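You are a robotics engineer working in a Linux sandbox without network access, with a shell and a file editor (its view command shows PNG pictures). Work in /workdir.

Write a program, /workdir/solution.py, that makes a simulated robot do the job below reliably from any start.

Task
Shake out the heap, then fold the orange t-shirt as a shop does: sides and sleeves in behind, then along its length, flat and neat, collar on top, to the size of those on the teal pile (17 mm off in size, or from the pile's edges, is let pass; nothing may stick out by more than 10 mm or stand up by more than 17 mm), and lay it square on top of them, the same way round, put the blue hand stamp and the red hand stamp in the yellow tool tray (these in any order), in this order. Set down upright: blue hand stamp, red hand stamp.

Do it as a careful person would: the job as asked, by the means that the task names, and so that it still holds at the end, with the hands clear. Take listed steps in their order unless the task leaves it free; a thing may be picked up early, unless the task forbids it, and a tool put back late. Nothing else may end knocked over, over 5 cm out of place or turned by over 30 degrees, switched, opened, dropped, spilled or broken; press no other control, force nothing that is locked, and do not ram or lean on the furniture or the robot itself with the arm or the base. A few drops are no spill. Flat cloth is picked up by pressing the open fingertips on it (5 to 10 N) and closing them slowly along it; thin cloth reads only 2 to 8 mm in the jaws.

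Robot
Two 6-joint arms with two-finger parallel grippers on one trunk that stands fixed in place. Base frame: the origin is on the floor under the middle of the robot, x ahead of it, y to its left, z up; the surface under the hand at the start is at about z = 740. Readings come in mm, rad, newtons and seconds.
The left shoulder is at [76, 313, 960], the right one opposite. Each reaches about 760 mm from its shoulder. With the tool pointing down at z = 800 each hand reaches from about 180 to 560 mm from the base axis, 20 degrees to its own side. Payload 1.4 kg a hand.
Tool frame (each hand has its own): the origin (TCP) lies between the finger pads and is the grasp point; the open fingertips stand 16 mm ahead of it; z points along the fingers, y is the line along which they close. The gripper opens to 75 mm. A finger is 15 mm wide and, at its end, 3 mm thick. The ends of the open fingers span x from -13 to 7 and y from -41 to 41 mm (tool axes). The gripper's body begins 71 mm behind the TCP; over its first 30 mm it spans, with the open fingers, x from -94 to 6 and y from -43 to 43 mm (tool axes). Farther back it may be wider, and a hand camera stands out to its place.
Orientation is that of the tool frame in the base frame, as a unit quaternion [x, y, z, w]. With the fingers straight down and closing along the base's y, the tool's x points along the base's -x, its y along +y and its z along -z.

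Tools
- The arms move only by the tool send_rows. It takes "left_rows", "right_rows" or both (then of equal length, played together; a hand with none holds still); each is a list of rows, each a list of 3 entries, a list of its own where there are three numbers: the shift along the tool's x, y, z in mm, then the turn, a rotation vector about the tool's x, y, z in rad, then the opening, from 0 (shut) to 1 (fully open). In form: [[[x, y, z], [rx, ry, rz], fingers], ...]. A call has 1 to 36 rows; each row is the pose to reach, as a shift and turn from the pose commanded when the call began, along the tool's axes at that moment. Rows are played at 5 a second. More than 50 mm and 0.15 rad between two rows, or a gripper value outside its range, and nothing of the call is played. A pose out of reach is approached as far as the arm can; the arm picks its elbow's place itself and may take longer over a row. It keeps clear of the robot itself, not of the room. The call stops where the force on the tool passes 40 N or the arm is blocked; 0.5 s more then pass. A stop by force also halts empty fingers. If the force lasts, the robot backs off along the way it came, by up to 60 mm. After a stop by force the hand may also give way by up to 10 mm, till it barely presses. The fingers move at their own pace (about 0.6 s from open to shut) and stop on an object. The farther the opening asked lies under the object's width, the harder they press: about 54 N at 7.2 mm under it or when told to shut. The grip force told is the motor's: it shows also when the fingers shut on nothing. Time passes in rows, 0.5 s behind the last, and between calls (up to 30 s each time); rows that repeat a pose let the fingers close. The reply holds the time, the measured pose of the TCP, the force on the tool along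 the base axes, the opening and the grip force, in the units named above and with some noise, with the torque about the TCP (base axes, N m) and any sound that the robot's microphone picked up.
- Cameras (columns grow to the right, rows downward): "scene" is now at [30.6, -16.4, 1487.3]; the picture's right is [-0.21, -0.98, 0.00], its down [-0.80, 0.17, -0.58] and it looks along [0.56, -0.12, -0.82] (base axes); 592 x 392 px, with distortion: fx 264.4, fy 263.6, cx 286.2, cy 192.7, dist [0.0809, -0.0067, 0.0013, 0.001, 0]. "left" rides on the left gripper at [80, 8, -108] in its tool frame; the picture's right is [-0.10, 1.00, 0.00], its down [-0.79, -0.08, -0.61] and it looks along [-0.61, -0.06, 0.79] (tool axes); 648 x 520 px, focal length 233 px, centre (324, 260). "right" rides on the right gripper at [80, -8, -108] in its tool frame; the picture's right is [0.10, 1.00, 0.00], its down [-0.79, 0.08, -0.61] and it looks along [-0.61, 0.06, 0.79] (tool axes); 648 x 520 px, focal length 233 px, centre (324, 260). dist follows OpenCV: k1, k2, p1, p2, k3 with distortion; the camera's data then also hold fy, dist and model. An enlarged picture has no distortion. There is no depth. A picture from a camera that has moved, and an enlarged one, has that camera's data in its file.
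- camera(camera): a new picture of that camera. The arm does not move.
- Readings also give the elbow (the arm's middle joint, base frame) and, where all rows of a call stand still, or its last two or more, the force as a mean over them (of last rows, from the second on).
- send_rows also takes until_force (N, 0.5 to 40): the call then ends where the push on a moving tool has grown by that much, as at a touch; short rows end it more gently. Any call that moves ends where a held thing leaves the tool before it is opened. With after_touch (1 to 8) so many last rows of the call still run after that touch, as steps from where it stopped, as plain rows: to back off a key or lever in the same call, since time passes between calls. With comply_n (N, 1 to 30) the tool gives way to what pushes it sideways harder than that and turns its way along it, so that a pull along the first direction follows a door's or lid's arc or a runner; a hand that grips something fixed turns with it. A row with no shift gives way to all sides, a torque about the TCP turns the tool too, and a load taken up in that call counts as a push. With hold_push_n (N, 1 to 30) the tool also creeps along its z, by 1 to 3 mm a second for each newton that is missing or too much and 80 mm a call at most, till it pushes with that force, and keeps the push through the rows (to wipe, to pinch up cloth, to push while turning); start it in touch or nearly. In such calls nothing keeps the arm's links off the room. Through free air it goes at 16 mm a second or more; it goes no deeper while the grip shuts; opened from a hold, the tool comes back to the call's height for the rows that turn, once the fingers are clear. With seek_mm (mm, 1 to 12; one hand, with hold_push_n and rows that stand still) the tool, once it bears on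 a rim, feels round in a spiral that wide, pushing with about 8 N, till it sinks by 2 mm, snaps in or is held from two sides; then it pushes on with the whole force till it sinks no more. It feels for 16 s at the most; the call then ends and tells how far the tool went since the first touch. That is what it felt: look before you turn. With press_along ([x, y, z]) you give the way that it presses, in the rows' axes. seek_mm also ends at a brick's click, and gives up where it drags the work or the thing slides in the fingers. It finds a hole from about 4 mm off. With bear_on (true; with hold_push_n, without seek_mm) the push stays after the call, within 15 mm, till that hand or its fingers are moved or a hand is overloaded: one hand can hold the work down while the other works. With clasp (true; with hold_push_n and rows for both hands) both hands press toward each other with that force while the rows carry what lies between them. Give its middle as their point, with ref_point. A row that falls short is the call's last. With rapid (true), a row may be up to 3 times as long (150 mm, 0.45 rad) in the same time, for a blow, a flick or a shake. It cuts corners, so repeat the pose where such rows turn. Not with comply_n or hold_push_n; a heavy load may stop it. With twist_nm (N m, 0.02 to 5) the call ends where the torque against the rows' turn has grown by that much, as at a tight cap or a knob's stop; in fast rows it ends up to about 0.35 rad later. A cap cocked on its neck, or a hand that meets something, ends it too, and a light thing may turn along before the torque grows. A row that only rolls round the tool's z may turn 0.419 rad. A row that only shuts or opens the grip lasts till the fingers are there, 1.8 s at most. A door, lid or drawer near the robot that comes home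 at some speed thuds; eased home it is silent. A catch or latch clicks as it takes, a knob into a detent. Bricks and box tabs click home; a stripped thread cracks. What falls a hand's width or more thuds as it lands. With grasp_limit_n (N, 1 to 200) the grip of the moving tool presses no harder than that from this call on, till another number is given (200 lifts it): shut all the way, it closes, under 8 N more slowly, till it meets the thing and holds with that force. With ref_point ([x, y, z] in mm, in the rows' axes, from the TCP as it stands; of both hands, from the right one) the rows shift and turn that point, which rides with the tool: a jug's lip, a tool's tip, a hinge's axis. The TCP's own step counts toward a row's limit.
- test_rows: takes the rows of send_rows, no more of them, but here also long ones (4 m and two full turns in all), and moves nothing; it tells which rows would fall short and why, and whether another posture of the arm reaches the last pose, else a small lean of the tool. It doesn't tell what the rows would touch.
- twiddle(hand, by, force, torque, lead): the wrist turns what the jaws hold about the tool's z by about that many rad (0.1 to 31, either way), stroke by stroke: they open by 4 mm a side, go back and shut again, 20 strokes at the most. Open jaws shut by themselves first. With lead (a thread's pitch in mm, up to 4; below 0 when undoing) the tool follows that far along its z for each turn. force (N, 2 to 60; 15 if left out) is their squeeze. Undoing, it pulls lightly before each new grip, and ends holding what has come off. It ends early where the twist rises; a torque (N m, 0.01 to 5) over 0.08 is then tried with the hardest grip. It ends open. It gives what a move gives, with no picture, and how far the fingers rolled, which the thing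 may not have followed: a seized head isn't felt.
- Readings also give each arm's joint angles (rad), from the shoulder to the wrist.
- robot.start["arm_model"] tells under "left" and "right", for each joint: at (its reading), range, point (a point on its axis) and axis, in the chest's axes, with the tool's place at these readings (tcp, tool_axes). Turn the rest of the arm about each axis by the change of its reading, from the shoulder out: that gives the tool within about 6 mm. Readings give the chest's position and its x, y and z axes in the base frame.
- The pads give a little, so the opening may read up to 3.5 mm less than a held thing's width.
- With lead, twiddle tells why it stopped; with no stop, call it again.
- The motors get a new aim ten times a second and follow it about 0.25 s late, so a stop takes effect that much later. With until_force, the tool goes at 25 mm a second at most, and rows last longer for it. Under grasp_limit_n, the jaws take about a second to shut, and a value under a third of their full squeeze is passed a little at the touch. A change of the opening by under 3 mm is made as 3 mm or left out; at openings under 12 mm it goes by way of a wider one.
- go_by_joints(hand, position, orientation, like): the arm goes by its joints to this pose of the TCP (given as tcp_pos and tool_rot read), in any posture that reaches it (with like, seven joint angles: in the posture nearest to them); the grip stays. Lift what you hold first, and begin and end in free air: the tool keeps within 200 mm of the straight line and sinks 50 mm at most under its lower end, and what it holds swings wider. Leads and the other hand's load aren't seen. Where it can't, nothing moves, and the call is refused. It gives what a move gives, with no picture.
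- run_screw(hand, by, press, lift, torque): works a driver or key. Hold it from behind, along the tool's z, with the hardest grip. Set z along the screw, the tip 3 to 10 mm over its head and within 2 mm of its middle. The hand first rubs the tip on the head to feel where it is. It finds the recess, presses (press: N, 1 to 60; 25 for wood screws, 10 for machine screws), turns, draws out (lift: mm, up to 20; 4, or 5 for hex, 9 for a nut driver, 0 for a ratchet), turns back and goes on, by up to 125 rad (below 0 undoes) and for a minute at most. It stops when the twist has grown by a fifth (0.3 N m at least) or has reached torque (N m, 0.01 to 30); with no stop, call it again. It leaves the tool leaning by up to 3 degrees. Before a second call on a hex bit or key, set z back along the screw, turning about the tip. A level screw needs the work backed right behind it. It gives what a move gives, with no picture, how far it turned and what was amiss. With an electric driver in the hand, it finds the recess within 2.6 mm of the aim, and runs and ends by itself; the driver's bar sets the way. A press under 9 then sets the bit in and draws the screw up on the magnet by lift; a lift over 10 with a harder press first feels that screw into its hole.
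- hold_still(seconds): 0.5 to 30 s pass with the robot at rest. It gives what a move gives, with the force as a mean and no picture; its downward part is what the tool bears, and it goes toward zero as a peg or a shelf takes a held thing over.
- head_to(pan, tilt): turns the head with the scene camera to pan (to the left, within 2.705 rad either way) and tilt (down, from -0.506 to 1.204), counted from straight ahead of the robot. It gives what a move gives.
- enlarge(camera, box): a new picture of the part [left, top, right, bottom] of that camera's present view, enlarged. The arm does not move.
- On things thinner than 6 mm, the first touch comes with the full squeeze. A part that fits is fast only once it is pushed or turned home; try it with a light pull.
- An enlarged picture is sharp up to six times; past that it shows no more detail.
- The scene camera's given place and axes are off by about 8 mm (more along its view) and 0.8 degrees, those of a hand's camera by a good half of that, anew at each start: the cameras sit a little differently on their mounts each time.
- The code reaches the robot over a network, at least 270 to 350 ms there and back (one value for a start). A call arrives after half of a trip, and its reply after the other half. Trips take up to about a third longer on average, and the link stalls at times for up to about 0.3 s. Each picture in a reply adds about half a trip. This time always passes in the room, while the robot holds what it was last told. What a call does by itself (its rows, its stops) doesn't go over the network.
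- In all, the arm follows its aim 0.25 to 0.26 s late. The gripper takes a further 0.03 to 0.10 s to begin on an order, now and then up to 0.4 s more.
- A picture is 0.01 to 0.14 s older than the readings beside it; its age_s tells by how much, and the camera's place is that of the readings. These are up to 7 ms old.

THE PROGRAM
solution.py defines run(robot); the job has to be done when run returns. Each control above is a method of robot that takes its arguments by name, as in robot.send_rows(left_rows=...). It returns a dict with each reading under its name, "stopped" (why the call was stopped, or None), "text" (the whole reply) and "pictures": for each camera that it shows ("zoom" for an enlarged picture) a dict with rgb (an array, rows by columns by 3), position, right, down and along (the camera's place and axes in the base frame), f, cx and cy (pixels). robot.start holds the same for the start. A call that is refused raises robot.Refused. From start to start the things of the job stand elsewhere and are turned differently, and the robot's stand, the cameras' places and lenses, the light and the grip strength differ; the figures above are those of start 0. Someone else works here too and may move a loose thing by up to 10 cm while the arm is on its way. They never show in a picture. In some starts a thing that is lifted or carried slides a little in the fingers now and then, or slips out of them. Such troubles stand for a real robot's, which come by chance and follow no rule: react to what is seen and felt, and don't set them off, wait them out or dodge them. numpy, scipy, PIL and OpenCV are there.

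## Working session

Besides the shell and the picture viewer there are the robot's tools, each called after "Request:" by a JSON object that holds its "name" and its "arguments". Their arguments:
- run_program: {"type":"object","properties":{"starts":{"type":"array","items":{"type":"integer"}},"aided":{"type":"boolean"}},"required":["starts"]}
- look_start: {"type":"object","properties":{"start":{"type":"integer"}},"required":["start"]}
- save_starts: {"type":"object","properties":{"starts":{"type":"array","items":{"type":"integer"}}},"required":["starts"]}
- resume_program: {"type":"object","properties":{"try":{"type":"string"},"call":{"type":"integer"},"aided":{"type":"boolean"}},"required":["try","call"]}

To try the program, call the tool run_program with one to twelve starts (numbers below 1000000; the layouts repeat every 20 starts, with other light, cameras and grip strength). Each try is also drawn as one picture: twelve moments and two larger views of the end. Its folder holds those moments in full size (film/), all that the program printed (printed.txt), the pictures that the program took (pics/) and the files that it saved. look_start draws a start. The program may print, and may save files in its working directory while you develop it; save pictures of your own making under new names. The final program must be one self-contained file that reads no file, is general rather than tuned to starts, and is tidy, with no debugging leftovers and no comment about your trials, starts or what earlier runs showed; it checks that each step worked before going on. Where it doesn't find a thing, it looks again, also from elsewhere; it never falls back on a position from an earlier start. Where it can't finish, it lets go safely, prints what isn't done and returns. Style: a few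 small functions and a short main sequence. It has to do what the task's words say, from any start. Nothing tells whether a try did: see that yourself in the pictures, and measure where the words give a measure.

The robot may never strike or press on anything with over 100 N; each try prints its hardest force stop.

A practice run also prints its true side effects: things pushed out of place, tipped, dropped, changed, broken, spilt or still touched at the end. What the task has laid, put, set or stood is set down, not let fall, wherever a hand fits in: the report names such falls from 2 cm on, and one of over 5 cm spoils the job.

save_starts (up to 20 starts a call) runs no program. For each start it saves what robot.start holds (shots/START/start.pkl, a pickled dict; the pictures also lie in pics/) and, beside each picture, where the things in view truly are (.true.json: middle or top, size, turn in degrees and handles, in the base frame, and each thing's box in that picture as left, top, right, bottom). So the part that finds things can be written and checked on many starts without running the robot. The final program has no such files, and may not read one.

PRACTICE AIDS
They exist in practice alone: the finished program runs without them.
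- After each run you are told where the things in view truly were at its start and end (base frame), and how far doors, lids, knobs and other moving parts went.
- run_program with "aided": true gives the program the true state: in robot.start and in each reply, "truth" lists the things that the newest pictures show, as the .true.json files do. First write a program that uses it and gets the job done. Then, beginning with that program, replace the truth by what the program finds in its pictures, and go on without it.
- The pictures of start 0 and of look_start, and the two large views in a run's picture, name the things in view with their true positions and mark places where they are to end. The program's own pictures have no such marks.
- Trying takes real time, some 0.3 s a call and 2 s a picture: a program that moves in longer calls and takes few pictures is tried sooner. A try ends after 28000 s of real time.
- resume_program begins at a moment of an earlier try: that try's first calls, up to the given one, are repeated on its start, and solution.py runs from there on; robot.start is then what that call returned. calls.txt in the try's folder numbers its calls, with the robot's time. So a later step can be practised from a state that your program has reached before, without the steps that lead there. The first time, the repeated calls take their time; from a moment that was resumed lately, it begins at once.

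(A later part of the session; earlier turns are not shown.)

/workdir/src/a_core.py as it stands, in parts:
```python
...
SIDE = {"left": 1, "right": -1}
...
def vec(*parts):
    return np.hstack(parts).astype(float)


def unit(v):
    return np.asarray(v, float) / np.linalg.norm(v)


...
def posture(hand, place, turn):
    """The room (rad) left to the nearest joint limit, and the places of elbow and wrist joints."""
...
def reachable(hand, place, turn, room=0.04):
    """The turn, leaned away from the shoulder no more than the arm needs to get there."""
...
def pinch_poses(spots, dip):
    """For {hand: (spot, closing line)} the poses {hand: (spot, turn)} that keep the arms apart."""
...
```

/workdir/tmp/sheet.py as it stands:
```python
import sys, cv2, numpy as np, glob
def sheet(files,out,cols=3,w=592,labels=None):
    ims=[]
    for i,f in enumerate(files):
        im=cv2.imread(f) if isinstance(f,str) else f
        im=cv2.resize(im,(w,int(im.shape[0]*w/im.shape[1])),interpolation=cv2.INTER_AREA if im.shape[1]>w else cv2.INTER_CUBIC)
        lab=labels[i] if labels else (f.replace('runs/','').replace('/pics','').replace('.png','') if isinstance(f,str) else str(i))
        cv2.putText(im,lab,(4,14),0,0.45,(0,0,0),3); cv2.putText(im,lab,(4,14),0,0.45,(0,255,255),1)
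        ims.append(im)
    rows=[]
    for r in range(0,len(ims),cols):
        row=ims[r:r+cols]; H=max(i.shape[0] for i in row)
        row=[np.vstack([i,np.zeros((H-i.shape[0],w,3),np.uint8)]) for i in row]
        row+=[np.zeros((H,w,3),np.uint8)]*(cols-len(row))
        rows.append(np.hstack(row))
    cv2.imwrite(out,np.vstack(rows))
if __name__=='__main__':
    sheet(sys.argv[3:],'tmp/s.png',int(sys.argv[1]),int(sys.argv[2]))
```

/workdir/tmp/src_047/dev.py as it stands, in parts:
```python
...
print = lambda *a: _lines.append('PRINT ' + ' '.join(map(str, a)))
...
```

```bash
cd /workdir && cat src/d_fold.py src/e_stamps.py
```

```text
# ---------------------------------------------------------------- folding

def turn_over(rig, hand, spot, turn, end):
    """Carries the pinched edge from the spot over to the end, so that the cloth behind it rolls over."""
    inward, rise = unit(end - spot), min(80, 0.5 * np.linalg.norm(end - spot))
    arc = [{hand: Goal(vec(spot + (end - spot) * (1 - np.cos(angle)) / 2,
                           743 + rise * np.sin(angle) + 12 * angle / np.pi + 8 * (angle < 1.6)),
                       leaning(0.5 * inward * -angle / np.pi) * turn), "step": 35} for angle in np.pi * np.arange(1, 7) / 6]
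    rig.move(*arc, REST)
    note("turned", hand, spot, "to", end, "miss", rig.place(hand) - vec(end, 755))  #dbg
    check_hold(rig, [hand])
    last = rig.goal(hand)
    rig.move({hand: Goal(gap=28)}, {hand: Goal(last + vec(20 * inward, 6)), "rows": 3},
             {hand: Goal(last + vec(20 * inward, 110), turn)}, {hand: parked(hand)})


def fold_sleeve(rig, frame, hand, tilt=0.072):
    """Turns one sleeve, and the side below it, over onto the back."""
    side = SIDE[hand]
    out, near = side * frame.axes[1], frame.at(104, side * 220)
    spot, turn = pinch(rig, lambda view: {hand: (farthest(view.edge, near, unit(out - 0.25 * frame.axes[0]), 90) - 12 * out, out)})[hand]
    normal = unit(out + tilt * frame.axes[0])
    note("sleeve", hand, frame.local(spot))  #dbg
    turn_over(rig, hand, spot, turn, spot - 2 * normal * ((spot - frame.at(94, side * 102)) @ normal))


def fold_corner(rig, frame, hand):
    """Turns a hem corner in, if it has not followed its sleeve."""
    side = SIDE[hand]
    out, near = side * frame.axes[1], frame.at(400, side * 130)
    view = look(rig, heights=(CLOTH + 4,))
    hem = np.median(frame.span(view.edge, 0, vec(-20, 0, 20))[:, 1])
    note("corner", hand, frame.local(farthest(view.edge, near, out, 90)), hem)  #dbg
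    if side * frame.local(farthest(view.edge, near, out, 90))[1] > 118:
        spot, turn = pinch(rig, lambda view: {hand: (farthest(view.edge, near, out, 90) - 11 * out, out)})[hand]
        turn_over(rig, hand, spot, turn, frame.at(hem - 12, side * (92 - np.linalg.norm(spot - frame.at(hem, side * 92)))))


def take_strip_end(rig, frame):
    """Pinches both hem corners of the strip, flaps and all; gives the strip's frame after that."""
    def corners(view):
        strip = frame.fitted(view.edge, np.arange(60, 381, 20))
        hem = np.median(strip.span(view.edge, 0, vec(-20, 0, 20))[:, 1])
        right, left = np.median(strip.span(view.edge, 1, hem - vec(20, 30, 40)), 0)
        draw(view, "strip", [strip.at(0, 0), strip.at(436, 0)]); note("strip", strip.origin, strip.angle, "hem", hem, "\n", strip.span(view.edge, 1, np.arange(40, hem - 15, 30)).T.round(0))  #dbg
        return {hand: (strip.at(hem - 9, v), SIDE[hand] * strip.axes[1]) for hand, v in zip(SIDE, (left - 16, right + 16))}

    pinch(rig, corners, 48, (2.5, 12), CLOTH + 7, (0.08, 0.18, 0.0))
    rig.move(rig.shifted(vec(-5 * frame.axes[0], 30), rows=2), REST)
    view = look(rig, heights=(CLOTH + 7,))
    frame = frame.fitted(view.edge, np.arange(60, 261, 20))
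    draw(view, "held", [frame.at(0, 0), frame.at(436, 0), rig.place("left"), rig.place("right")]); tell(); note("held", [frame.local(rig.place(hand)[:2]) for hand in SIDE], frame.origin, frame.angle); zoom(rig, "z_held", frame.at(400, 0), 130)  #dbg
    return frame


def fold_length(rig, frame, way="B"):
    """Carries the strip's hem over and lays it just short of the collar."""
    frame = take_strip_end(rig, frame)
    start = {hand: frame.local(rig.goal(hand)[:2]) for hand in SIDE}
    end = 2 * PACK[0] + 24 - np.mean([u for u, _ in start.values()])

    def carried(hand, share, z, roll):
        side = SIDE[hand]
        u, v = start[hand] + (vec(end, side * 68) - start[hand]) * share
        for part in np.arange(roll, -0.01, -0.02):
            yaw = frame.angle - side * {"A": 0.75 + 1.55 * part, "B": 0.6 + 2.1 * part, "C": 0.6 + 0.7 * part}[way]
            lean = {"A": 0.7 * along(yaw), "B": (0.65 + 0.25 * roll**2) * along(frame.angle - side * (0.75 + 0.8 * min(1, 2 * roll))),
                    "C": 0.6 * along(frame.angle - side * (0.7 + 1.3 * roll))}[way]
            if share < 0.6 or posture(hand, frame.at(u, v, z), down(yaw, lean))[0] > 0.2 and hand_clearance(frame.at(u - 12, v, z), down(yaw, lean)) > 10:
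                break
        return Goal(frame.at(u, v, z), down(yaw, lean))

    rig.move(*[{hand: carried(hand, *stage) for hand in SIDE} for stage in (
        (0.03, 785, 0), (0.15, 815, 0), (0.5, 820, 0.1), (0.72, 810, 0.5), (0.85, 795, 0.8), (0.95, 782, 1), (1, 770, 1))], REST)
    note("fold end", end, [(frame.local(rig.place(hand)[:2]), round(rig.place(hand)[2])) for hand in SIDE]); zoom(rig, "z_over", frame.at(120, 0), 150)  #dbg
    check_hold(rig)

    def away(u, v, z, roll=None, **pace):
        return {**{hand: Goal(rig.goal(hand) + vec(vec(u, side * v) @ frame.axes, z), roll and carried(hand, 0.7, 800, roll).turn)
                   for hand, side in SIDE.items()}, **pace}

    sweep = {"A": (-16, 4, 8), "B": (-14, 22, 12), "C": (-34, 4, 4)}[way]
    rig.move({hand: Goal(gap=26) for hand in SIDE}, away(*sweep, rows=3), away(sweep[0] + 8, sweep[1] + 4, 55), away(70, 30, 150, 0.3),
             {hand: parked(hand) for hand in SIDE})
    return frame


# ---------------------------------------------------------------- laying it on the pile

def find_pile(rig):
    """The frame of the pile's top shirt, whose collar points away from the robot."""
    view = look(rig, "teal", PILE_LAYERS, STOCK_AREA)
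    frame = Frame(view.middle + (PACK[0] / 2, 0), np.pi).fitted(view.edge, np.arange(50, 191, 10))
    frame = Frame(frame.at(-7, 3), frame.angle + 0.015)        # the lower shirt shows at two of the top one's edges
    draw(view, "pile", [frame.at(0, 0), frame.at(229, 0)], [view.edge]); note("pile", frame.at(114.5, 0), frame.angle - np.pi, frame.span(view.edge, 0, [-50, 0, 50]).T, frame.span(view.edge, 1, [40, 110, 190]).T, truth("teal"))  #dbg
    return frame


def shoulder_turn(hand, angle, tip):
    """Jaws that close along the shirt and lean in from its sides, so that the two hands have room."""
    yaw = angle - SIDE[hand] * np.pi / 2
    return down(yaw, 0.5 * along(yaw) + tip * along(angle))


def lift_pack(rig, frame):
    """Pinches all layers at the shoulders and lifts the pack so that it hangs with its front to the robot."""
    view = look(rig, heights=(CLOTH + 11,))
    frame = frame.fitted(view.edge, np.arange(60, 191, 10))
    length = np.median(frame.span(view.edge, 0, np.arange(-60, 61, 15))[:, 1])
    draw(view, "pack", [frame.at(0, 0), frame.at(length, 0)]); tell(); note("pack", frame.origin, frame.angle, "length", frame.span(view.edge, 0, np.arange(-75, 76, 15)).T.round(0), "\n", frame.span(view.edge, 1, np.arange(30, 211, 20)).T.round(0))  #dbg

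    def shoulders(view):
        nonlocal frame
        frame = frame.fitted(view.edge, np.arange(60, 191, 10))
        return {hand: (frame.at(43, side * 60), frame.axes[0]) for hand, side in SIDE.items()}

    pinch(rig, shoulders, 70, (4.5, 16), CLOTH + 11, turns={hand: shoulder_turn(hand, frame.angle, 0.2) for hand in SIDE})
    rig.move(*[{hand: Goal(frame.at(43 + u, side * 67, z), shoulder_turn(hand, frame.angle, tip)) for hand, side in SIDE.items()}
               for u, z, tip in ((10, 790, 0.3), (40, 830, 0.3), (70, 890, 0.2), (130, 970, 0.1), (130, 1040, 0))])
    check_hold(rig)
    return length


def lay_on_pile(rig, pile, length):
    """Sets the fold down at the pile's near edge and lays the pack over toward the far one, till it lies square."""
    angle, near, far, ahead = pile.angle - np.pi, 0.0, 0.0, dict.fromkeys(SIDE, 0.0)
    supple = np.clip((715 - np.linalg.norm(pile.at(56, 67) - SHOULDER["right"][:2])) / 70, 0, 1)

    def over(u, z, tip=0.0, left_yaw=0.8):
        share = np.clip((u - 50) / 150, 0, 1)
        leg = {hand: Goal(pile.at(u - ahead[hand], share * near + (1 - share) * far - side * 67, z), shoulder_turn(hand, angle, supple * tip))
               for hand, side in SIDE.items()}
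        return {**leg, "left": Goal(leg["left"].place, down(angle - left_yaw, (tip, -0.45))), "step": 25}

    path = ((226, 975, 0, 0.8), (198, 958, 0, 0.9), (128, 897, -0.2, 1.2), (70, 830, -0.5, 1.5), (56, 802, -0.6, 1.57))
    rig.move({**over(118, 1030, 0, 1.2), "step": 35}, over(213, 1010))
    for attempt in range(3):
        rig.move(over(*path[0]), REST)
        rig.move(*[over(*stage) for stage in path[1:]], REST)
        check_hold(rig)
        view = look(rig, heights=(PILE_TOP + 12,), area=around(pile.at(115, 0), 170))
        fold = pile.span(view.edge, 0, vec(-60, -45, 45, 60))[:, 1].reshape(2, 2).mean(1) - (PACK[0] + length) / 2
        middle = pile.span(view.edge, 1, vec(90, 110, 170, 190)).mean(1).reshape(2, 2).mean(1)
        draw(view, "land", [pile.at(u, v) for u in (0, 229) for v in (-94, 94)] + [rig.place(h) for h in SIDE], k=2); tell(); note("land: fold", fold, "middle", middle, [(pile.local(rig.place(hand)[:2]), round(rig.place(hand)[2])) for hand in SIDE])  #dbg
        if max(np.abs(fold).max(), np.abs(middle).max()) < 99 or attempt == 2:
            break
        rig.move(*[over(*stage) for stage in path[-2::-1]], over(220, 1000))
        far, near = far - middle[0], near - middle[1]
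        ahead = {hand: ahead[hand] + error for hand, error in zip(SIDE, fold)}
    forward = vec(-pile.axes[0], 0)
    rig.move({hand: Goal(gap=26) for hand in SIDE}, rig.shifted(45 * forward, rows=4),
             {hand: Goal(rig.goal(hand) + 50 * forward + (0, side * 26, 140)) for hand, side in SIDE.items()},
             {hand: parked(hand) for hand in SIDE})
    view = look(rig, heights=(PILE_TOP + 12,), area=around(pile.at(115, 0), 170))  #dbg
    draw(view, "final", [pile.at(u, v) for u in (0, 229) for v in (-94, 94)], k=2); tell(); note("final", pile.span(view.edge, 0, np.arange(-75, 76, 15)).T.round(0), "\n", pile.span(view.edge, 1, np.arange(30, 211, 20)).T.round(0))  #dbg


# ---------------------------------------------------------------- the stamps

def stamp_turn(spot, lean):
    out = outward("left", spot)
    return down(bearing(out), lean * out)


def lean_for(spot):
    turn = reachable("left", vec(spot, KNOB + 20), stamp_turn(spot, 0), 0.06)
    return np.arccos(min(1, -turn.apply([0, 0, 1])[2]))


def on_knob(spot, lean, above=0.0, **pace):
    """The left hand with the middle of its pads so far above the knob of a stamp that stands at the spot."""
    turn = stamp_turn(spot, lean)
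    return {"left": Goal(vec(spot, KNOB + above) + turn.apply([0, 0, TIP[2]]), turn), **pace}


def see_stamp(rig, colour, near):
    close = Map(hand_picture(rig, "left"), around(near, 130), HANDLE)
    handle = close.thing(colour)
    if close.area(handle) < 100:
        raise Mishap(f"the {colour} stamp is not under the hand")
    draw(close, "stamp", [close.xy[handle].mean(0), rig.place("left")], k=2); note("stamp", colour, near, close.xy[handle].mean(0) - near, close.area(handle), "hand", rig.place("left"), (truth(colour) or {}).get("centre"))  #dbg
    return close.xy[handle].mean(0)


def take_stamp(rig, colour, spot, lean):
    """Follows the stamp with the hand camera, feels for its height and grips its knob; gives its place and the lean."""
    rig.offset["left"][:] = 0
    rig.move({"left": Goal(vec(spot, 900), stamp_turn(spot, lean), 60)})
    for _ in range(4):
        lean = max(lean, lean_for(spot))
        rig.move(on_knob(spot, lean, 48), REST)
        last, spot = spot, see_stamp(rig, colour, spot)
        if np.linalg.norm(spot - last) < 15:
            break
    lag = vec((rig.goal("left") - rig.place("left"))[:2], 0)
    beside = vec(on_knob(spot, lean)["left"].place[:2], MAT + 2) + lag
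    rig.move({"left": Goal(beside + (0, 0, 60))}, {"left": Goal(beside + (0, 0, 12)), "step": 16},
             {"left": Goal(beside + 0.7 * pressing("left", spot)), "step": 5}, REST)
    rig.offset["left"][2] = np.clip(rig.reading("left")[0][2] - beside[2], -14, 14)
    note("felt", rig.offset["left"][2])  #dbg
    rig.move(on_knob(spot, lean, 4, step=12), REST)
    for _ in range(3):
        spot = see_stamp(rig, colour, spot)
        miss = on_knob(spot, lean)["left"].place - rig.place("left")
        if np.abs(miss).max() < 4:
            break
        rig.move(rig.shifted(0.8 * miss, ["left"], step=8), REST)
    rig.move({"left": Goal(gap=34)}, {"left": Goal(gap=0)}, {"rows": 2})
    note("gripped", miss, rig.gap("left"))  #dbg
    if not 12 < rig.gap("left") < 26:
        raise Mishap(f"the hand did not close on the {colour} stamp")
    return spot, lean


def stand_stamp(rig, tray, spot, lean):
    """Carries the held stamp low over the tray's rim and lowers it till it stands."""
    low = rig.place("left")[2] + TRAY_FLOOR - MAT
    rig.move(rig.shifted(vec(0, 0, 50), ["left"], rows=3), REST)
    rig.settle({"left": vec(rig.place("left")[:2], low + 42)}, (0, 0, 1))
    above = rig.goal("left")[2] - on_knob(spot, lean)["left"].place[2]
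    for _ in range(3):
        rig.move(on_knob(spot, lean, above, step=30), REST)
        shift, differ = shift_seen(rig, "left", tray, tray.middle, "yellow", 60, 110)
        if np.linalg.norm(shift) < 25 or differ > 0.15:
            break
        spot, tray = spot + shift, tray.moved(shift)
    if rig.gap("left") < 8:
        raise Mishap("the stamp slipped from the fingers")
    for height in (14, -4):
        miss = vec(on_knob(spot, lean)["left"].place[:2], low + height) - rig.place("left")
        rig.move(rig.shifted(miss * (height > 0, height > 0, 1), ["left"], step=8), REST)
    note("stood at", rig.place("left"), "low", low, "spot", spot)  #dbg
    rig.move({"left": Goal(gap=44)}, {"rows": 2}, {"left": Goal(vec(rig.goal("left")[:2], low + 70)), "rows": 3},
             {"left": Goal(vec(rig.goal("left")[:2], 920))}, {"left": parked("left")})


def find_stamp(rig, colour):
    return look(rig, colour, (HANDLE,), STOCK_AREA, 150).middle


def put_stamp(rig, colour, end):
    """Stands one stamp in the far (end 1) or near (end -1) half of the tray."""
    tray = look(rig, "yellow", (TRAY_FLOOR, TRAY_RIM), STOCK_AREA)
    lengthwise = np.linalg.eigh(np.cov(tray.xy[tray.shape].T))[1][:, 1]
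    target = tray.middle + 34 * end * lengthwise * np.sign(lengthwise[0])
    seen = find_stamp(rig, colour)
    note("tray", tray.middle, lengthwise, (truth("tool tray") or {}).get("centre"), "target", target)  #dbg
    spot, lean = take_stamp(rig, colour, seen, lean_for(target))
    shift = (spot - seen) * (np.linalg.norm(spot - seen) < 30)
    stand_stamp(rig, tray.moved(shift), target + shift, lean)
```

```bash
cd /workdir && cat src/f_main.py src/dev.py exp/e3.py exp/e7.py build.py tmp/dry3.py
```

```text
# ---------------------------------------------------------------- the job

def run(robot):
    rig = Rig(robot)
    calibrate(rig)
    pile = find_pile(rig)
    y = np.clip(pile.at(115, 0)[1] - 370, -130, -55)
    lane = Frame(vec(230, y), np.arctan2(-15 - y, 420) if y > -100 else 0.15)
    frame = shake_out(rig, lane)
    let_go(rig)
    for hand in SIDE:
        fold_sleeve(rig, frame, hand)
    frame = fold_length(rig, frame)
    pile = find_pile(rig)
    lay_on_pile(rig, pile, lift_pack(rig, frame))
    put_stamp(rig, "red", 1)
    put_stamp(rig, "blue", -1)


# ======== development aids
import time as _time, pickle as _pickle, traceback as _tb
np.set_printoptions(precision=1, suppress=True, linewidth=220)
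_lines, _log, _truth, _rigs, _keep = [], [], {}, {}, {}
def layout():
    c = truth('teal')['centre'][:2]; P = [(311,330),(318,314),(322,345),(325,346),(316,239),(337,397),(323,333),(321,343),(321,344),(313,332),(330,329),(311,311),(323,328),(322,321),(326,373),(328,289),(319,312),(334,369),(324,314),(319,343)]
    return int(np.argmin(np.linalg.norm(np.array(P) - c, axis=1)))
def ticket(batch):
    import os
    for i in range(99):
        try: os.mkdir(f'/tmp/ticket_{batch}_{i}'); note('TICKET', i, os.getcwd()); return i
        except FileExistsError: pass
def keep(**frames): _keep.update({k: (f.origin, f.angle) if isinstance(f, Frame) else f for k, f in frames.items()})
def resumed(robot, folder, n):
    saved = _pickle.load(open(f'/workdir/runs/{folder}/rig.pkl', 'rb')); rig = Rig(robot); state, kept = _pickle.loads(saved[n]); robot.n = n
    vars(rig).update(state); rig.aim = {h: Goal(*g) for h, g in rig.aim.items()}; rig.scene = saved['scene']; _keep.update(kept)
    return rig, {k: Frame(*v) if isinstance(v, tuple) else v for k, v in kept.items()}
def zoom(rig, name, spot, reach=90, z=750):
    cv2.imwrite(f'{len(_log):03d}_{name}.png', head_picture(rig, around(spot, reach), (z, z + 20))['rgb'][..., ::-1])
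def note(*a): _lines.append('      ' + ' '.join(f'{x:.2f}' if isinstance(x, (float, np.floating)) else str(x).replace('array', '') for x in a))
print = lambda *a: _lines.append('PRINT ' + ' '.join(map(str, a)))
def show(rig, hands):
    o = rig.state
    _rigs[rig.robot.n] = _pickle.dumps(({k: {h: tuple(g) for h, g in v.items()} if k == 'aim' else v for k, v in vars(rig).items() if k not in ('robot', 'state', 'scene')}, _keep))
    if hasattr(rig, 'scene'): _rigs['scene'] = rig.scene
    for h in hands:
        _lines.append(f"        {h[0]} goal {rig.goal(h).round(0)} z {rig.aim[h].turn.apply([0,0,1]).round(1)} err {rig.reading(h)[0]-rig.aim[h].place} F {np.array(o.get(h+'_mean force', o[h+'_wrist_force']))} gap {o[h+'_finger_gap']}")
def truth(word='orange'):
    t = [t for k, t in _truth.items() if word in k]
    return t[0] if t else None
def tell():
    t = truth()
    if t: note('truth', str(t['own_corners']).replace('.0', ''), 'neck', t['neck'], 'open', t['lies_open'], 'top', t['top_z'], 'rect', str(t['corners']).replace('.0', ''))
def draw(m, name, pts=(), lines=(), k=1.0):
    rgb = cv2.remap(m.picture['rgb'], m.pixel, None, cv2.INTER_LINEAR); rgb[~m.seen] //= 2
    im = cv2.resize(rgb[::-1, ::-1, ::-1], None, fx=k, fy=k, interpolation=cv2.INTER_CUBIC); H, W = rgb.shape[:2]
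    def px(q): i, j = (np.asarray(q)[:2] - m.origin) / m.CELL; return (int((W - 0.5 - j) * k), int((H - 0.5 - i) * k))
    for l in lines: cv2.polylines(im, [np.array([px(q) for q in l])], False, (255, 255, 0), 1)
    for q in pts: cv2.circle(im, px(q), 2, (255, 0, 0), -1)
    cv2.imwrite(f'{len(_log):03d}_{name}.png', im)
class _Logged:
    def __init__(s, robot): s.robot, s.start, s.Refused, s.n = robot, robot.start, robot.Refused, 0; s.keep(s.start)
    def keep(s, o):
        seen = {}
        for t in o.get('truth') or []: seen.setdefault(t['name'], t)
        _truth.update(seen)
    def __getattr__(s, name):
        def call(**k):
            t = _time.time(); o = getattr(s.robot, name)(**k); s.keep(o); _log.append((name, o))
            if name not in ('camera', 'enlarge'):
                s.n += 1
                _lines.append(f'[{len(_log)}|{s.n}] {name} {"push " if "hold_push_n" in k else ""}real {_time.time()-t:.0f}s t={o.get("time")} ' + str([l[:200] for l in o['text'].split('\n') if not l.startswith(('left_', 'right_', 'time', 'chest', 'head pan', 'right joints', 'left joints', 'taken', 'stops so'))] or ''))
                open('log.txt', 'w').write('\n'.join(_lines) + '\n')
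            return o
        return call
_run = globals().get('experiment') or run
def run(robot):
    try: _run(_Logged(robot))
    except Exception: _lines.append(_tb.format_exc())
    finally:
        open('log.txt', 'w').write('\n'.join(_lines) + '\n'); _pickle.dump(_rigs, open('rig.pkl', 'wb')); _pickle.dump([('start', robot.start)] + _log, open('log.pkl', 'wb'))
def shirt(rig, variant):
    pile = find_pile(rig)
    y = np.clip(pile.at(115, 0)[1] - 370, -130, -55)
    lane = Frame(vec(230, y), np.arctan2(-15 - y, 420) if y > -100 else 0.15); keep(lane=lane, pile=pile)
    for attempt in range(2):
        try:
            frame = shake_out(rig, lane, heap_ends if attempt == 0 else lambda view: outermost(view, vec(0, 1), vec(0, -1))); keep(frame=frame); break
        except Mishap as m:
            print('Mishap', m); put_down(rig, y)
    for hand in SIDE:
        fold_sleeve(rig, frame, hand)
    zoom(rig, 'z_sides', frame.at(220, 0), 250)
    for hand in SIDE:
        fold_corner(rig, frame, hand)
    zoom(rig, 'z_strip', frame.at(220, 0), 250)
    frame = fold_length(rig, frame, variant); keep(frame=frame)
    zoom(rig, 'z_pack', frame.at(115, 0), 150)
    pile = find_pile(rig); keep(pile=pile)
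    lay_on_pile(rig, pile, lift_pack(rig, frame))
    zoom(rig, 'z_final', pile.at(115, 0), 150, 790)
def experiment(robot):
    variant = 'ABC'[ticket(48) % 3]
    rig = Rig(robot)
    calibrate(rig)
    note('VARIANT', variant, layout())
    try: shirt(rig, variant)
    except Exception as m:
        print('Mishap', repr(m)); put_down(rig, -80)
    for colour, end in (('red', 1), ('blue', -1)):
        try: put_stamp(rig, colour, end)
        except Mishap as m:
            print('Mishap', m); let_go(rig, ['left'])
def experiment(robot):
    k = ticket(49); dip = (0.16, 0.26)[k % 2]
    rig = Rig(robot)
    calibrate(rig)
    note('VARIANT', dip, layout())
    pile = find_pile(rig)
    y = np.clip(pile.at(115, 0)[1] - 370, -130, -55)
    lane = Frame(vec(230, y), np.arctan2(-15 - y, 420) if y > -100 else 0.15); keep(lane=lane, pile=pile)
    y = max(y - 25, -110)
    try:
        pinch(rig, heap_ends, dips=(dip, 0.42 - dip, 0.05))
        for i in range(3):
            way = (k // 2 + i) % 3
            lay_down(rig, y, hang(rig, 400, y, 1170, 340, 460), way)
            view = look(rig); draw(view, f'laid{way}'); tell(); hem = find_hem(view)
            note('WAY', way, bool(hem), hem and stitched(view, *hem), face_up(view))
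        if face_up(view):
            turn_round(rig)
            lay_down(rig, y, hang(rig, 400, y, 1170, 340, 460), 1)
            view = look(rig); draw(view, f'laid1'); tell(); hem = find_hem(view)
            note('WAY turned', 1, bool(hem), hem and stitched(view, *hem), face_up(view))
    except Exception as m:
        print('Mishap', repr(m)); put_down(rig, y)
    let_go(rig)
    for colour, end in (('red', 1), ('blue', -1)):
        try: put_stamp(rig, colour, end)
        except Mishap as m:
            print('Mishap', m); let_go(rig, ['left'])
"""build.py [final] [extra files]: joins src/?_*.py into solution.py"""
import sys,glob
a=sys.argv[1:]; s=''.join(open(f).read() for f in sorted(glob.glob('/workdir/src/?_*.py')))
if a[:1]==['final']: s=''.join(l for l in s.splitlines(True) if not l.rstrip().endswith('#dbg')).rstrip()+'\n'
else: s+='\n'.join(open(f).read() for f in a)+open('/workdir/src/dev.py').read()
open('/workdir/solution.py','w').write(s); compile(s,'solution.py','exec')
"""kinematic check of the shirt paths with a made-up view"""
import sys; sys.path.insert(0,'/workdir/tmp'); sys.path.insert(0,'/workdir')
from dry2 import *
import cv2
def shape_view(poly,z=744):
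    m=S.Map.__new__(S.Map); area=(100,900,-450,600); m.origin=S.vec(area[0],area[2]); m.z=z
    m.xy=np.stack(np.meshgrid(np.arange(*area[:2],1.5),np.arange(*area[2:],1.5),indexing='ij'),-1)
    mask=np.zeros(m.xy.shape[:2],np.uint8); cv2.fillPoly(mask,[((np.array(poly)-m.origin)/1.5)[:,::-1].astype(np.int32)],1)
    m.shape=mask>0; m.edge=m.outline(m.shape); m.middle=m.xy[m.shape].mean(0); return m
half=[(12,0),(0,50),(29,92),(104,240),(191,207),(179,164),(436,164)]
flat=half+[(u,-v) for u,v in half[::-1]]
strip=[(0,92),(436,92),(436,-92),(0,-92)]
packp=[(0,92),(228,92),(228,-92),(0,-92)]
S.zoom=lambda *a,**k:None; S.draw=lambda *a,**k:None; S.tell=lambda:None
S.shift_seen=lambda *a,**k:(np.zeros(2),0.0)
S.hand_picture=lambda *a:None
cur={}; S.show=lambda *a:None
S.pressing=lambda h,s:np.zeros(3)
def _press(self,hand,*legs,force=3): self.move(*legs)
def _touch(self,hand,force=3): self.move(self.shifted(S.vec(0,0,-8),[hand]))
S.look=lambda *a,**k:cur['v']
for n,py in ((0,330),(4,239),(5,397)):
    f=Fake(n); rig=S.Rig(f); S.park(rig); print('=== start',n)
    y=np.clip(py-370,-130,-55); lane=S.Frame(S.vec(230,y),np.arctan2(-15-y,420) if y>-100 else 0.15)
    def step(name,fn):
        c=f.calls; t=f.t; r=fn(); print('   ^',name,'calls',c+1,f.calls,'t',round(f.t-t)); return r
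    cur['v']=shape_view([(412,-203),(360,-154),(250,-250),(238,-307),(320,-340)]); f.thick=1.8
    step('heap',lambda:S.pinch(rig,S.heap_ends)); step('hang',lambda:S.lay_down(rig,max(y-25,-110),S.hang(rig,400,max(y-25,-110),1170,340,460)))
    cur['v']=shape_view([(232,25),(560,35),(568,-200),(262,-200)])
    S.face_up=lambda *a:False
    step('turn',lambda:S.turn_round(rig)); step('hang',lambda:S.lay_down(rig,max(y-25,-110),S.hang(rig,400,max(y-25,-110),1170,340,460))); S.let_go(rig)
    S.find_hem=lambda v:(S.vec(560,y-25+150),S.vec(560,y-25-150),S.vec(1,0))
    step('hem',lambda:S.pinch(rig,S.hem_corners)); S.hang(rig,330,y+10,1250,240,300)
    cur['v']=shape_view([lane.at(*p) for p in flat])
    fr=step('lay',lambda:S.lay_flat(rig,lane))
    for h in S.SIDE: step('sleeve',lambda:S.fold_sleeve(rig,fr,h))
    cur['v']=shape_view([lane.at(*p) for p in [(0,92),(280,88),(380,137),(436,88),(436,-88),(380,-137),(280,-88),(0,-92)]])
    for h in S.SIDE: step('corner',lambda:S.fold_corner(rig,fr,h))
    cur['v']=shape_view([lane.at(*p) for p in strip])
    f.thick=4
    for way in (sys.argv[1:] or 'B'): print('  way',way); fr=step('length',lambda:S.fold_length(rig,fr,way))
    cur['v']=shape_view([lane.at(*p) for p in packp]); f.thick=7
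    L=step('lift',lambda:S.lift_pack(rig,fr))
    pile=S.Frame(S.vec(320+114,py),np.pi); cur['v']=shape_view([pile.at(*p) for p in packp])
    step('pile',lambda:S.lay_on_pile(rig,pile,L))

    S.see_stamp=lambda r,c,near:near; f.thick=18
    tray=shape_view([(540,290),(700,290),(700,410),(540,410)])
    for sp,tg in (((620,230),(655,350)),((527,240),(587,350))):
        spot,lean=step('stamp',lambda:S.take_stamp(rig,'red',S.vec(sp),S.lean_for(S.vec(tg)))); step('stand',lambda:S.stand_stamp(rig,tray,S.vec(tg),lean))
```

```bash
cd /workdir && cat tmp/dry2.py tmp/coll.py tmp/ed.py tmp/lg.sh tmp/sum.sh; ls runs | tail -30; ls runs/048_start12 | head -80
```

```text
"""kinematic stand-in for the new library"""
import sys, pickle, json, numpy as np, builtins, os
sys.path.insert(0,'/workdir'); os.makedirs('/tmp/dry',exist_ok=True); os.chdir('/tmp/dry')
import solution as S
from scipy.spatial.transform import Rotation as Rot
class Fake:
    Refused=ValueError
    def __init__(s,n):
        s.start=pickle.load(open(f'/workdir/shots/{n}/start.pkl','rb')); s.o=dict(s.start); s.t=0; s.calls=0
        s.o['text']=''; s.o['stopped']=None; s.o['truth']=json.load(open(f'/workdir/shots/{n}/pics/000_scene.true.json'))['things']
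        s.o['pictures']={**s.o['pictures'],'zoom':s.o['pictures']['scene']}
    def out(s):
        s.calls+=1; o=dict(s.o); o['time']=round(s.t,1); return o
    def camera(s,camera):
        o=s.out()
        if camera!='scene':
            p=dict(o['pictures'][camera]); R0=Rot.from_quat(s.start[camera+'_tool_rot']); R=Rot.from_quat(s.o[camera+'_tool_rot'])*R0.inv()
            p['position']=R.apply(p['position']-s.start[camera+'_tcp_pos'])+s.o[camera+'_tcp_pos']
            for k in ('right','down','along'): p[k]=R.apply(p[k])
            o['pictures']={camera:p}
        return o
    def send_rows(s,rapid=False,**k):
        path={h:[(np.array(s.o[h+'_tcp_pos'])+Rot.from_quat(s.o[h+'_tool_rot']).apply(S.TIP),Rot.from_quat(s.o[h+'_tool_rot']))]*37 for h in S.SIDE}
        bad=[]
        for h in S.SIDE:
            rows=k.get(h+'_rows')
            if not rows: continue
            p=np.array(s.o[h+'_tcp_pos']); r=Rot.from_quat(s.o[h+'_tool_rot']); a=np.zeros(3); w=Rot.identity(); f=3 if rapid else 1
            for i,(d,v,g) in enumerate(rows):
                d=np.array(d); v=Rot.from_rotvec(v)
                if np.linalg.norm(d-a)>50*f or (w.inv()*v).magnitude()>0.15*f: print('ROW TOO LONG',h,i,np.linalg.norm(d-a),(w.inv()*v).magnitude())
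                a,w=d,v; q=p+r.apply(d); R=r*v; tip=q+R.apply(S.TIP)
                path[h][i]=(tip,R); n=i+1
                c=S.hand_clearance(tip,R); m=S.posture(h,tip,R)[0]
                if c<5 or m<0.0: bad.append((round(m,2),round(c),h,i,tip.round(0)))
            s.o[h+'_tcp_pos']=q.tolist(); s.o[h+'_tool_rot']=R.as_quat().tolist(); s.o[h+'_finger_gap']=max(g*75,getattr(s,'thick',1.8))
        if bad: print('call',s.calls+1,len(bad),'rows; worst',min(bad,key=lambda b:min(b[0],b[1]/100)))
        cl=[S.arm_clearance(path['left'][i],path['right'][i]) for i in range(n)]
        if min(cl)<0: i=int(np.argmin(cl)); print('call',s.calls+1,'row',i,'ARMS',round(min(cl)),path['left'][i][0].round(0),path['right'][i][0].round(0))
        s.o['left_mean force']=s.o['right_mean force']=[0,0,5]
        s.t+=0.9+0.2*n; return s.out()
    def __getattr__(s,n):
        if n=='thick': raise AttributeError
        return lambda **k: s.out()
if __name__=='__main__':
    for n in sys.argv[1:]:
        f=Fake(int(n)); S._lines.clear(); S.run(f); print(n,'t',f.t,S._lines[-1][-600:])
import sys,glob,pickle,re; sys.path.insert(0,'/workdir')
import numpy as np, solution as S
from scipy.spatial.transform import Rotation as Rot
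def pose(o,h):
    t=Rot.from_quat(o[h+'_tool_rot']); return o[h+'_tcp_pos']+t.apply(S.TIP),t
def links(hand, place, turn):
    x, _, z = turn.as_matrix().T
    elbow, knuckle, wrist = S.posture(hand, place, turn)[1]
    palm = place - 42 * x - 95 * z
    ends = np.array([(elbow, knuckle), (knuckle, wrist), (wrist, palm), (palm, place - 25 * z),(place + 82 * x - 124 * z, place + 30 * x - 110 * z)])
    return ends[:, :1] + (ends[:, 1:] - ends[:, :1]) * np.linspace(0, 1, 8)[:, None]
N=['fore','wrist','palm','finger','cam']; rad=np.array([65,78,60,25,30])
rows=[]
for f in sorted(glob.glob('/workdir/runs/04[78]_*/log.pkl')):
    last=None
    for n,o in pickle.load(open(f,'rb')):
        if n!='send_rows': continue
        bad='other arm' in o['text']
        a,b=links('left',*pose(o,'left')),links('right',*pose(o,'right'))
        d=np.linalg.norm(a[:,None,:,None]-b[None,:,None,:],axis=-1).min((2,3)); c=d-rad[:,None]-rad
        i,j=np.unravel_index(c.argmin(),c.shape)
        rows.append((bad,round(c.min()),N[i],N[j],f[14:25]))
print('bad',[r[1:] for r in rows if r[0]])
print('good',sorted([r[1:4] for r in rows if not r[0]])[:25])
def sub(f,a,b):
    f='/workdir/src/'+f; s=open(f).read(); assert a in s,(f,a[:60]); open(f,'w').write(s.replace(a,b))
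def between(f,a,b,new):
    f='/workdir/src/'+f; s=open(f).read(); i=s.index(a); j=s.index(b,i) if b else len(s); open(f,'w').write(s[:i]+new+s[j:])
#!/bin/bash
# compact log: lg.sh RUN [from call] [to call]
awk -v a=${2:-0} -v b=${3:-999} '/^\[[0-9]+\|/{n=substr($1,2)+0} n>=a && n<=b' /workdir/runs/$1/log.txt | sed -e 's/ send_rows//; s/real [0-9]*s //; s/  */ /g; s/\[ /[/g; s/\. / /g; s/\.\]/]/g; s/ rect .*//; s/ z \[[^]]*\]//; s/, /,/g' | awk '{ if ($0 ~ /^\[/) printf "\n%s", $0; else printf " |%s", $0 }' | cut -c1-${4:-420}
#!/bin/bash
# sum.sh RUNPREFIX PATTERN
for d in $(ls -d /workdir/runs/$1_start* | sort -V); do echo "== $(basename $d) $(grep -o 't=[0-9.]*' $d/log.txt | tail -1) $(grep -E 'Mishap|Error|PRINT' $d/log.txt | grep -v 'raise ' | tr '\n' ';' | cut -c1-300)"; grep -E "^ *($2)" $d/log.txt | sed -e 's/  */ /g; s/\[ /[/g; s/\. / /g; s/\.\]/]/g; s/, /,/g' | tr '\n' '|' | cut -c1-${3:-700}; echo; done
044_start49
044_start52
044_start55
044_start9
045_start12
046_start12
047_start0
047_start1
047_start12
047_start13
047_start18
047_start19
047_start2
047_start3
047_start38
047_start6
047_start7
047_start9
048_start0
048_start1
048_start12
048_start13
048_start18
048_start19
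048_start3
048_start4
048_start5
048_start6
048_start7
048_start9
009_pile.png
010_pinch.png
013_regl.png
015_regl.png
017_regr.png
019_regr.png
029_pinch.png
031_regl.png
033_regl.png
035_regl.png
037_regr.png
039_regr.png
045_front.png
047_flat.png
051_flat.png
053_pinch.png
055_regl.png
057_regl.png
061_pinch.png
063_regr.png
065_regr.png
068_z_sides.png
071_pinch.png
073_regl.png
075_regl.png
077_regl.png
081_z_strip.png
083_pinch.png
083_strip.png
090_held.png
090_z_held.png
092_z_over.png
094_z_pack.png
096_pile.png
097_pack.png
098_pinch.png
108_land.png
110_final.png
110_z_final.png
calls.txt
film
film.png
log.pkl
log.txt
pics
printed.txt
rig.pkl
solution.py
```

```bash
cd /workdir && python3 build.py exp/e7.py && python3 tmp/dry3.py B 2>&1 | cut -c1-170 | head -70
```

```text
=== start 0
   ^ heap calls 2 6 t 14
   ^ hang calls 7 13 t 16
call 16 row 15 ARMS -56 [549.  27. 837.] [242.  17. 835.]
call 17 row 3 ARMS -42 [549.  27. 747.] [242.  17. 771.]
call 18 row 3 ARMS -42 [549.  27. 746.] [242.  17. 771.]
call 19 row 0 ARMS -41 [549.  27. 747.] [242.  17. 769.]
call 20 row 1 ARMS -27 [549.  27. 747.] [242.  17. 745.]
   ^ turn calls 14 20 t 26
call 21 row 2 ARMS -50 [549.  27. 817.] [242.  17. 815.]
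   ^ hang calls 21 27 t 16
   ^ hem calls 29 33 t 12
   ^ lay calls 38 39 t 9
   ^ sleeve calls 40 44 t 16
   ^ sleeve calls 45 49 t 15
   ^ corner calls 50 54 t 16
   ^ corner calls 55 59 t 15
  way B
   ^ length calls 60 67 t 27
   ^ lift calls 68 73 t 18
   ^ pile calls 74 77 t 17
   ^ stamp calls 78 82 t 10
   ^ stand calls 83 88 t 13
   ^ stamp calls 89 93 t 10
   ^ stand calls 94 99 t 13
=== start 4
   ^ heap calls 2 6 t 14
   ^ hang calls 7 13 t 16
call 16 row 15 ARMS -56 [549.  27. 837.] [242.  17. 835.]
call 17 row 3 ARMS -42 [549.  27. 747.] [242.  17. 771.]
call 18 row 3 ARMS -42 [549.  27. 746.] [242.  17. 771.]
call 19 row 0 ARMS -41 [549.  27. 747.] [242.  17. 769.]
call 20 row 1 ARMS -27 [549.  27. 747.] [242.  17. 745.]
   ^ turn calls 14 20 t 26
call 21 row 2 ARMS -50 [549.  27. 817.] [242.  17. 815.]
   ^ hang calls 21 27 t 16
   ^ hem calls 29 33 t 13
   ^ lay calls 38 39 t 9
   ^ sleeve calls 40 44 t 17
   ^ sleeve calls 45 49 t 15
   ^ corner calls 50 54 t 17
   ^ corner calls 55 59 t 15
  way B
   ^ length calls 60 67 t 27
   ^ lift calls 68 73 t 18
   ^ pile calls 74 77 t 17
   ^ stamp calls 78 82 t 10
   ^ stand calls 83 88 t 13
   ^ stamp calls 89 93 t 10
   ^ stand calls 94 99 t 13
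=== start 5
   ^ heap calls 2 6 t 14
   ^ hang calls 7 13 t 16
call 16 row 15 ARMS -56 [549.  27. 837.] [242.  17. 835.]
call 17 row 3 ARMS -42 [549.  27. 747.] [242.  17. 771.]
call 18 row 3 ARMS -42 [549.  27. 746.] [242.  17. 771.]
call 19 row 0 ARMS -41 [549.  27. 747.] [242.  17. 769.]
call 20 row 1 ARMS -27 [549.  27. 747.] [242.  17. 745.]
   ^ turn calls 14 20 t 26
call 21 row 2 ARMS -50 [549.  27. 817.] [242.  17. 815.]
   ^ hang calls 21 27 t 16
   ^ hem calls 29 33 t 12
   ^ lay calls 38 39 t 9
   ^ sleeve calls 40 44 t 16
   ^ sleeve calls 45 49 t 15
   ^ corner calls 50 54 t 16
   ^ corner calls 55 59 t 15
  way B
   ^ length calls 60 67 t 27
   ^ lift calls 68 73 t 18
```

```bash
cd /workdir && cat > tmp/tc.py <<'E'
import sys; sys.path.insert(0,'/workdir')
import numpy as np, solution as S
def links(hand, place, turn):
    x, _, z = turn.as_matrix().T
    elbow, knuckle, wrist = S.posture(hand, place, turn)[1]
    palm = place - 42 * x - 95 * z
    ends = np.array([(elbow, knuckle), (knuckle, wrist), (wrist, palm), (palm, place - 25 * z),(place + 82 * x - 124 * z, place + 30 * x - 110 * z)])
    return ends[:, :1] + (ends[:, 1:] - ends[:, :1]) * np.linspace(0, 1, 8)[:, None]
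N=['fore','wrist','palm','finger','cam']; rad=np.array([75,85,60,25,30])
def worst(l,r):
    a,b=links('left',*l),links('right',*r)
    d=np.linalg.norm(a[:,None,:,None]-b[None,:,None,:],axis=-1).min((2,3)); c=d-rad[:,None]-rad
    i,j=np.unravel_index(c.argmin(),c.shape); return round(c.min()),N[i],N[j]
for L,R in (((549,27),(242,17)),((549,0),(242,-10)),((549,27),(260,-40)),((530,60),(270,-60)),((549,-20),(262,-30)),((560,-40),(270,-50)),((510,70),(290,-110))):
    outs={h:S.unit(S.vec(s,0.7)) for h,s in S.SIDE.items()}
    spots={'left':(S.vec(L),outs['left']),'right':(S.vec(R),outs['right'])}
    try: p=S.pinch_poses(spots,0.14)
    except Exception as e: print(L,R,e); continue
    print(L,R,[worst(*[(S.vec(p[h][0],z),S.reachable(h,S.vec(p[h][0],z),p[h][1])) for h in S.SIDE]) for z in (744,835)],[(p[h][1].apply([0,0,1]).round(2),p[h][1].apply([0,1,0]).round(2)) for h in S.SIDE])
E
python3 tmp/tc.py; grep -l "other arm" runs/04*/log.txt | head -20
```

```text
(549, 27) (242, 17) [(-28, 'fore', 'wrist'), (-56, 'fore', 'wrist')] [(array([ 0.3, -0.6, -0.8]), array([ 0.8,  0.5, -0.1])), (array([ 0. , -0.3, -1. ]), array([-0.9,  0.4, -0.1]))]
(549, 0) (242, -10) [(-26, 'fore', 'wrist'), (-50, 'fore', 'wrist')] [(array([ 0.3, -0.6, -0.8]), array([ 0.8,  0.5, -0.1])), (array([ 0. , -0.3, -1. ]), array([-0.9,  0.4, -0.1]))]
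(549, 27) (260, -40) [(37, 'fore', 'wrist'), (28, 'fore', 'wrist')] [(array([ 0.2, -0.5, -0.9]), array([ 0.8,  0.5, -0.1])), (array([ 0.1, -0.1, -1. ]), array([-0.9,  0.4, -0.1]))]
(530, 60) (270, -60) [(47, 'fore', 'wrist'), (42, 'fore', 'wrist')] [(array([ 0.1, -0.3, -0.9]), array([ 0.8,  0.6, -0.1])), (array([ 0.1, -0.1, -1. ]), array([-0.9,  0.4, -0.1]))]
(549, -20) (262, -30) [(15, 'fore', 'wrist'), (7, 'fore', 'wrist')] [(array([ 0.2, -0.6, -0.8]), array([ 0.9,  0.4, -0.1])), (array([ 0.1, -0.1, -1. ]), array([-0.9,  0.4, -0.1]))]
(560, -40) (270, -50) [(15, 'fore', 'wrist'), (10, 'fore', 'wrist')] [(array([ 0.3, -0.6, -0.8]), array([ 0.8,  0.5, -0.1])), (array([ 0.1, -0.1, -1. ]), array([-0.9,  0.4, -0.1]))]
(510, 70) (290, -110) [(78, 'fore', 'wrist'), (75, 'fore', 'wrist')] [(array([ 0. , -0.3, -1. ]), array([ 0.8,  0.6, -0.1])), (array([ 0.1, -0.1, -1. ]), array([-0.8,  0.6, -0.1]))]
runs/047_start0/log.txt
runs/047_start1/log.txt
runs/047_start12/log.txt
runs/047_start2/log.txt
runs/047_start3/log.txt
runs/048_start1/log.txt
runs/048_start3/log.txt
runs/048_start4/log.txt
runs/048_start5/log.txt
runs/048_start6/log.txt
runs/048_start7/log.txt
```

```bash
cd /workdir/runs/048_start12 && python3 ../../tmp/sheet.py 4 400 068_z_sides.png 081_z_strip.png 090_z_held.png 092_z_over.png 094_z_pack.png 108_land.png 110_z_final.png 051_flat.png; grep -E "^ *(flat|sleeve|turned|corner|strip|held|fold end|pack|land|final|pile)|^ \[|^  \[" log.txt | cut -c1-330
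```

```text
      pile [328.  332.8] -0.01 [[  7.6  17.5   6.4]
 [225.2 229.  228.4]] [[-94.2 -91.8 -86.2]
 [ 88.8  80.8  75.8]] {'name': 'folded teal t-shirt', 'centre': [323.0, 328.0, 780.0], 'size': [189.0, 229.0, 21.0], 'yaw': -91.0, 'tilt': 0, 'foot_top_z': [770.0, 790.0]}
      flat [230.5 -56.7] 0.11 width 323.68 length 418.74 sleeves 203.60 -237.47 area 148808.25
      flat [227.5 -72.8] 0.14 width 323.18 length 420.35 sleeves 203.84 -242.42 area 148277.25
      sleeve left [ 80.2 191.1]
      turned left [280.3 127.6] to [292.3 -47.8] miss [ 0.6 -3.5  6. ]
      sleeve right [ 119.9 -229.6]
      turned right [ 378.3 -283.4] to [324. -31.] miss [1.8 1.2 2. ]
      corner left [377.3 149.8] 425.11
      turned left [585.5 117.9] to [632.7  12.4] miss [-2.3  0.4  2.4]
      corner right [341.2 -90.1] 427.26
      strip [221.6 -73.3] 0.14 hem 430.23 
 [[-91. -89. -90. -89. -90. -90. -91. -90. -91. -91. -90. -89. -87.]
 [ 91.  92.  91.  89.  88.  88.  87.  87.  91.  91.  91.  92.  91.]]
      held [([408.6,  78.3]), ([412.1, -73.8])] [226.  -73.2] 0.14
      fold end 71.02 [(([71.2, 66.1]), 774), (([ 70.2, -68.3]), 768)]
      pile [328.  332.8] -0.01 [[  7.5  17.5   6.5]
 [225.1 229.  228.5]] [[-94.  -91.8 -86.5]
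 [ 89.   80.7  75.6]] {'name': 'folded teal t-shirt', 'centre': [323.0, 328.0, 780.0], 'size': [189.0, 229.0, 21.0], 'yaw': -91.0, 'tilt': 0, 'foot_top_z': [770.0, 790.0]}
      pack [224.5 -73.3] 0.12 length [[ 21.  12.   1.   9.  11.  13.  12.   9.   4.  -1.   8.]
 [231. 231. 233. 232. 233. 232. 233. 232. 230. 231. 230.]] 
 [[ -89.  -89.  -95. -108. -108. -105. -103. -101.  -97.  -95.]
 [  93.   92.  100.  105.  107.  107.  103.  100.   98.   98.]]
      land: fold [ -0.3 -20.9] middle [ 9.3 15.8] [(([ 62.2, -58.8]), 812), (([59.1, 59.2]), 822)]
      final [[ 25.  22.  26.  23.  17.  12.   6.   1.  -1. -10. -10.]
 [194. 232. 230. 225. 222. 219. 214. 211. 208. 203. 199.]] 
 [[ -78.  -96.  -98. -100. -102.  -98.  -92.  -83.  -75.  -69.]
 [ 111.  115.  119.  122.  122.  124.  125.  126.  115.   42.]]
```

View /workdir/tmp/s.png

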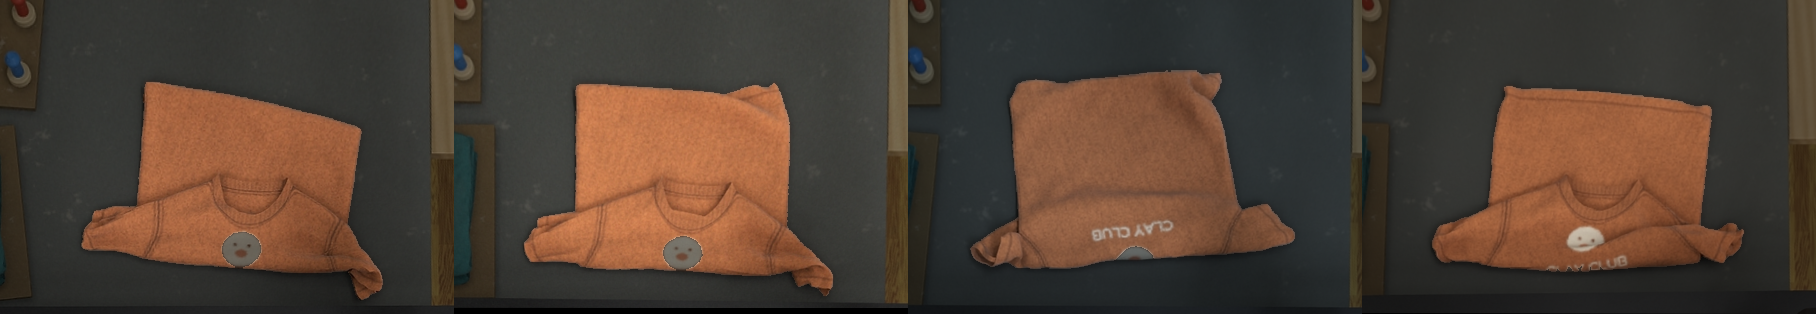

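```bash
cd /workdir && cat tmp/sheet.py; R=runs/048_start12; python3 tmp/sheet.py 4 440 $R/051_flat.png $R/068_z_sides.png $R/081_z_strip.png $R/090_z_held.png $R/092_z_over.png $R/094_z_pack.png $R/108_land.png $R/110_z_final.png; ls -la tmp/s.png
```

```text
import sys, cv2, numpy as np, glob
def sheet(files,out,cols=3,w=592,labels=None):
    ims=[]
    for i,f in enumerate(files):
        im=cv2.imread(f) if isinstance(f,str) else f
        im=cv2.resize(im,(w,int(im.shape[0]*w/im.shape[1])),interpolation=cv2.INTER_AREA if im.shape[1]>w else cv2.INTER_CUBIC)
        lab=labels[i] if labels else (f.replace('runs/','').replace('/pics','').replace('.png','') if isinstance(f,str) else str(i))
        cv2.putText(im,lab,(4,14),0,0.45,(0,0,0),3); cv2.putText(im,lab,(4,14),0,0.45,(0,255,255),1)
        ims.append(im)
    rows=[]
    for r in range(0,len(ims),cols):
        row=ims[r:r+cols]; H=max(i.shape[0] for i in row)
        row=[np.vstack([i,np.zeros((H-i.shape[0],w,3),np.uint8)]) for i in row]
        row+=[np.zeros((H,w,3),np.uint8)]*(cols-len(row))
        rows.append(np.hstack(row))
    cv2.imwrite(out,np.vstack(rows))
if __name__=='__main__':
    sheet(sys.argv[3:],'tmp/s.png',int(sys.argv[1]),int(sys.argv[2]))
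-rw-r--r-- 1 agent agent 1338838 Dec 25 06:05 tmp/s.png
```

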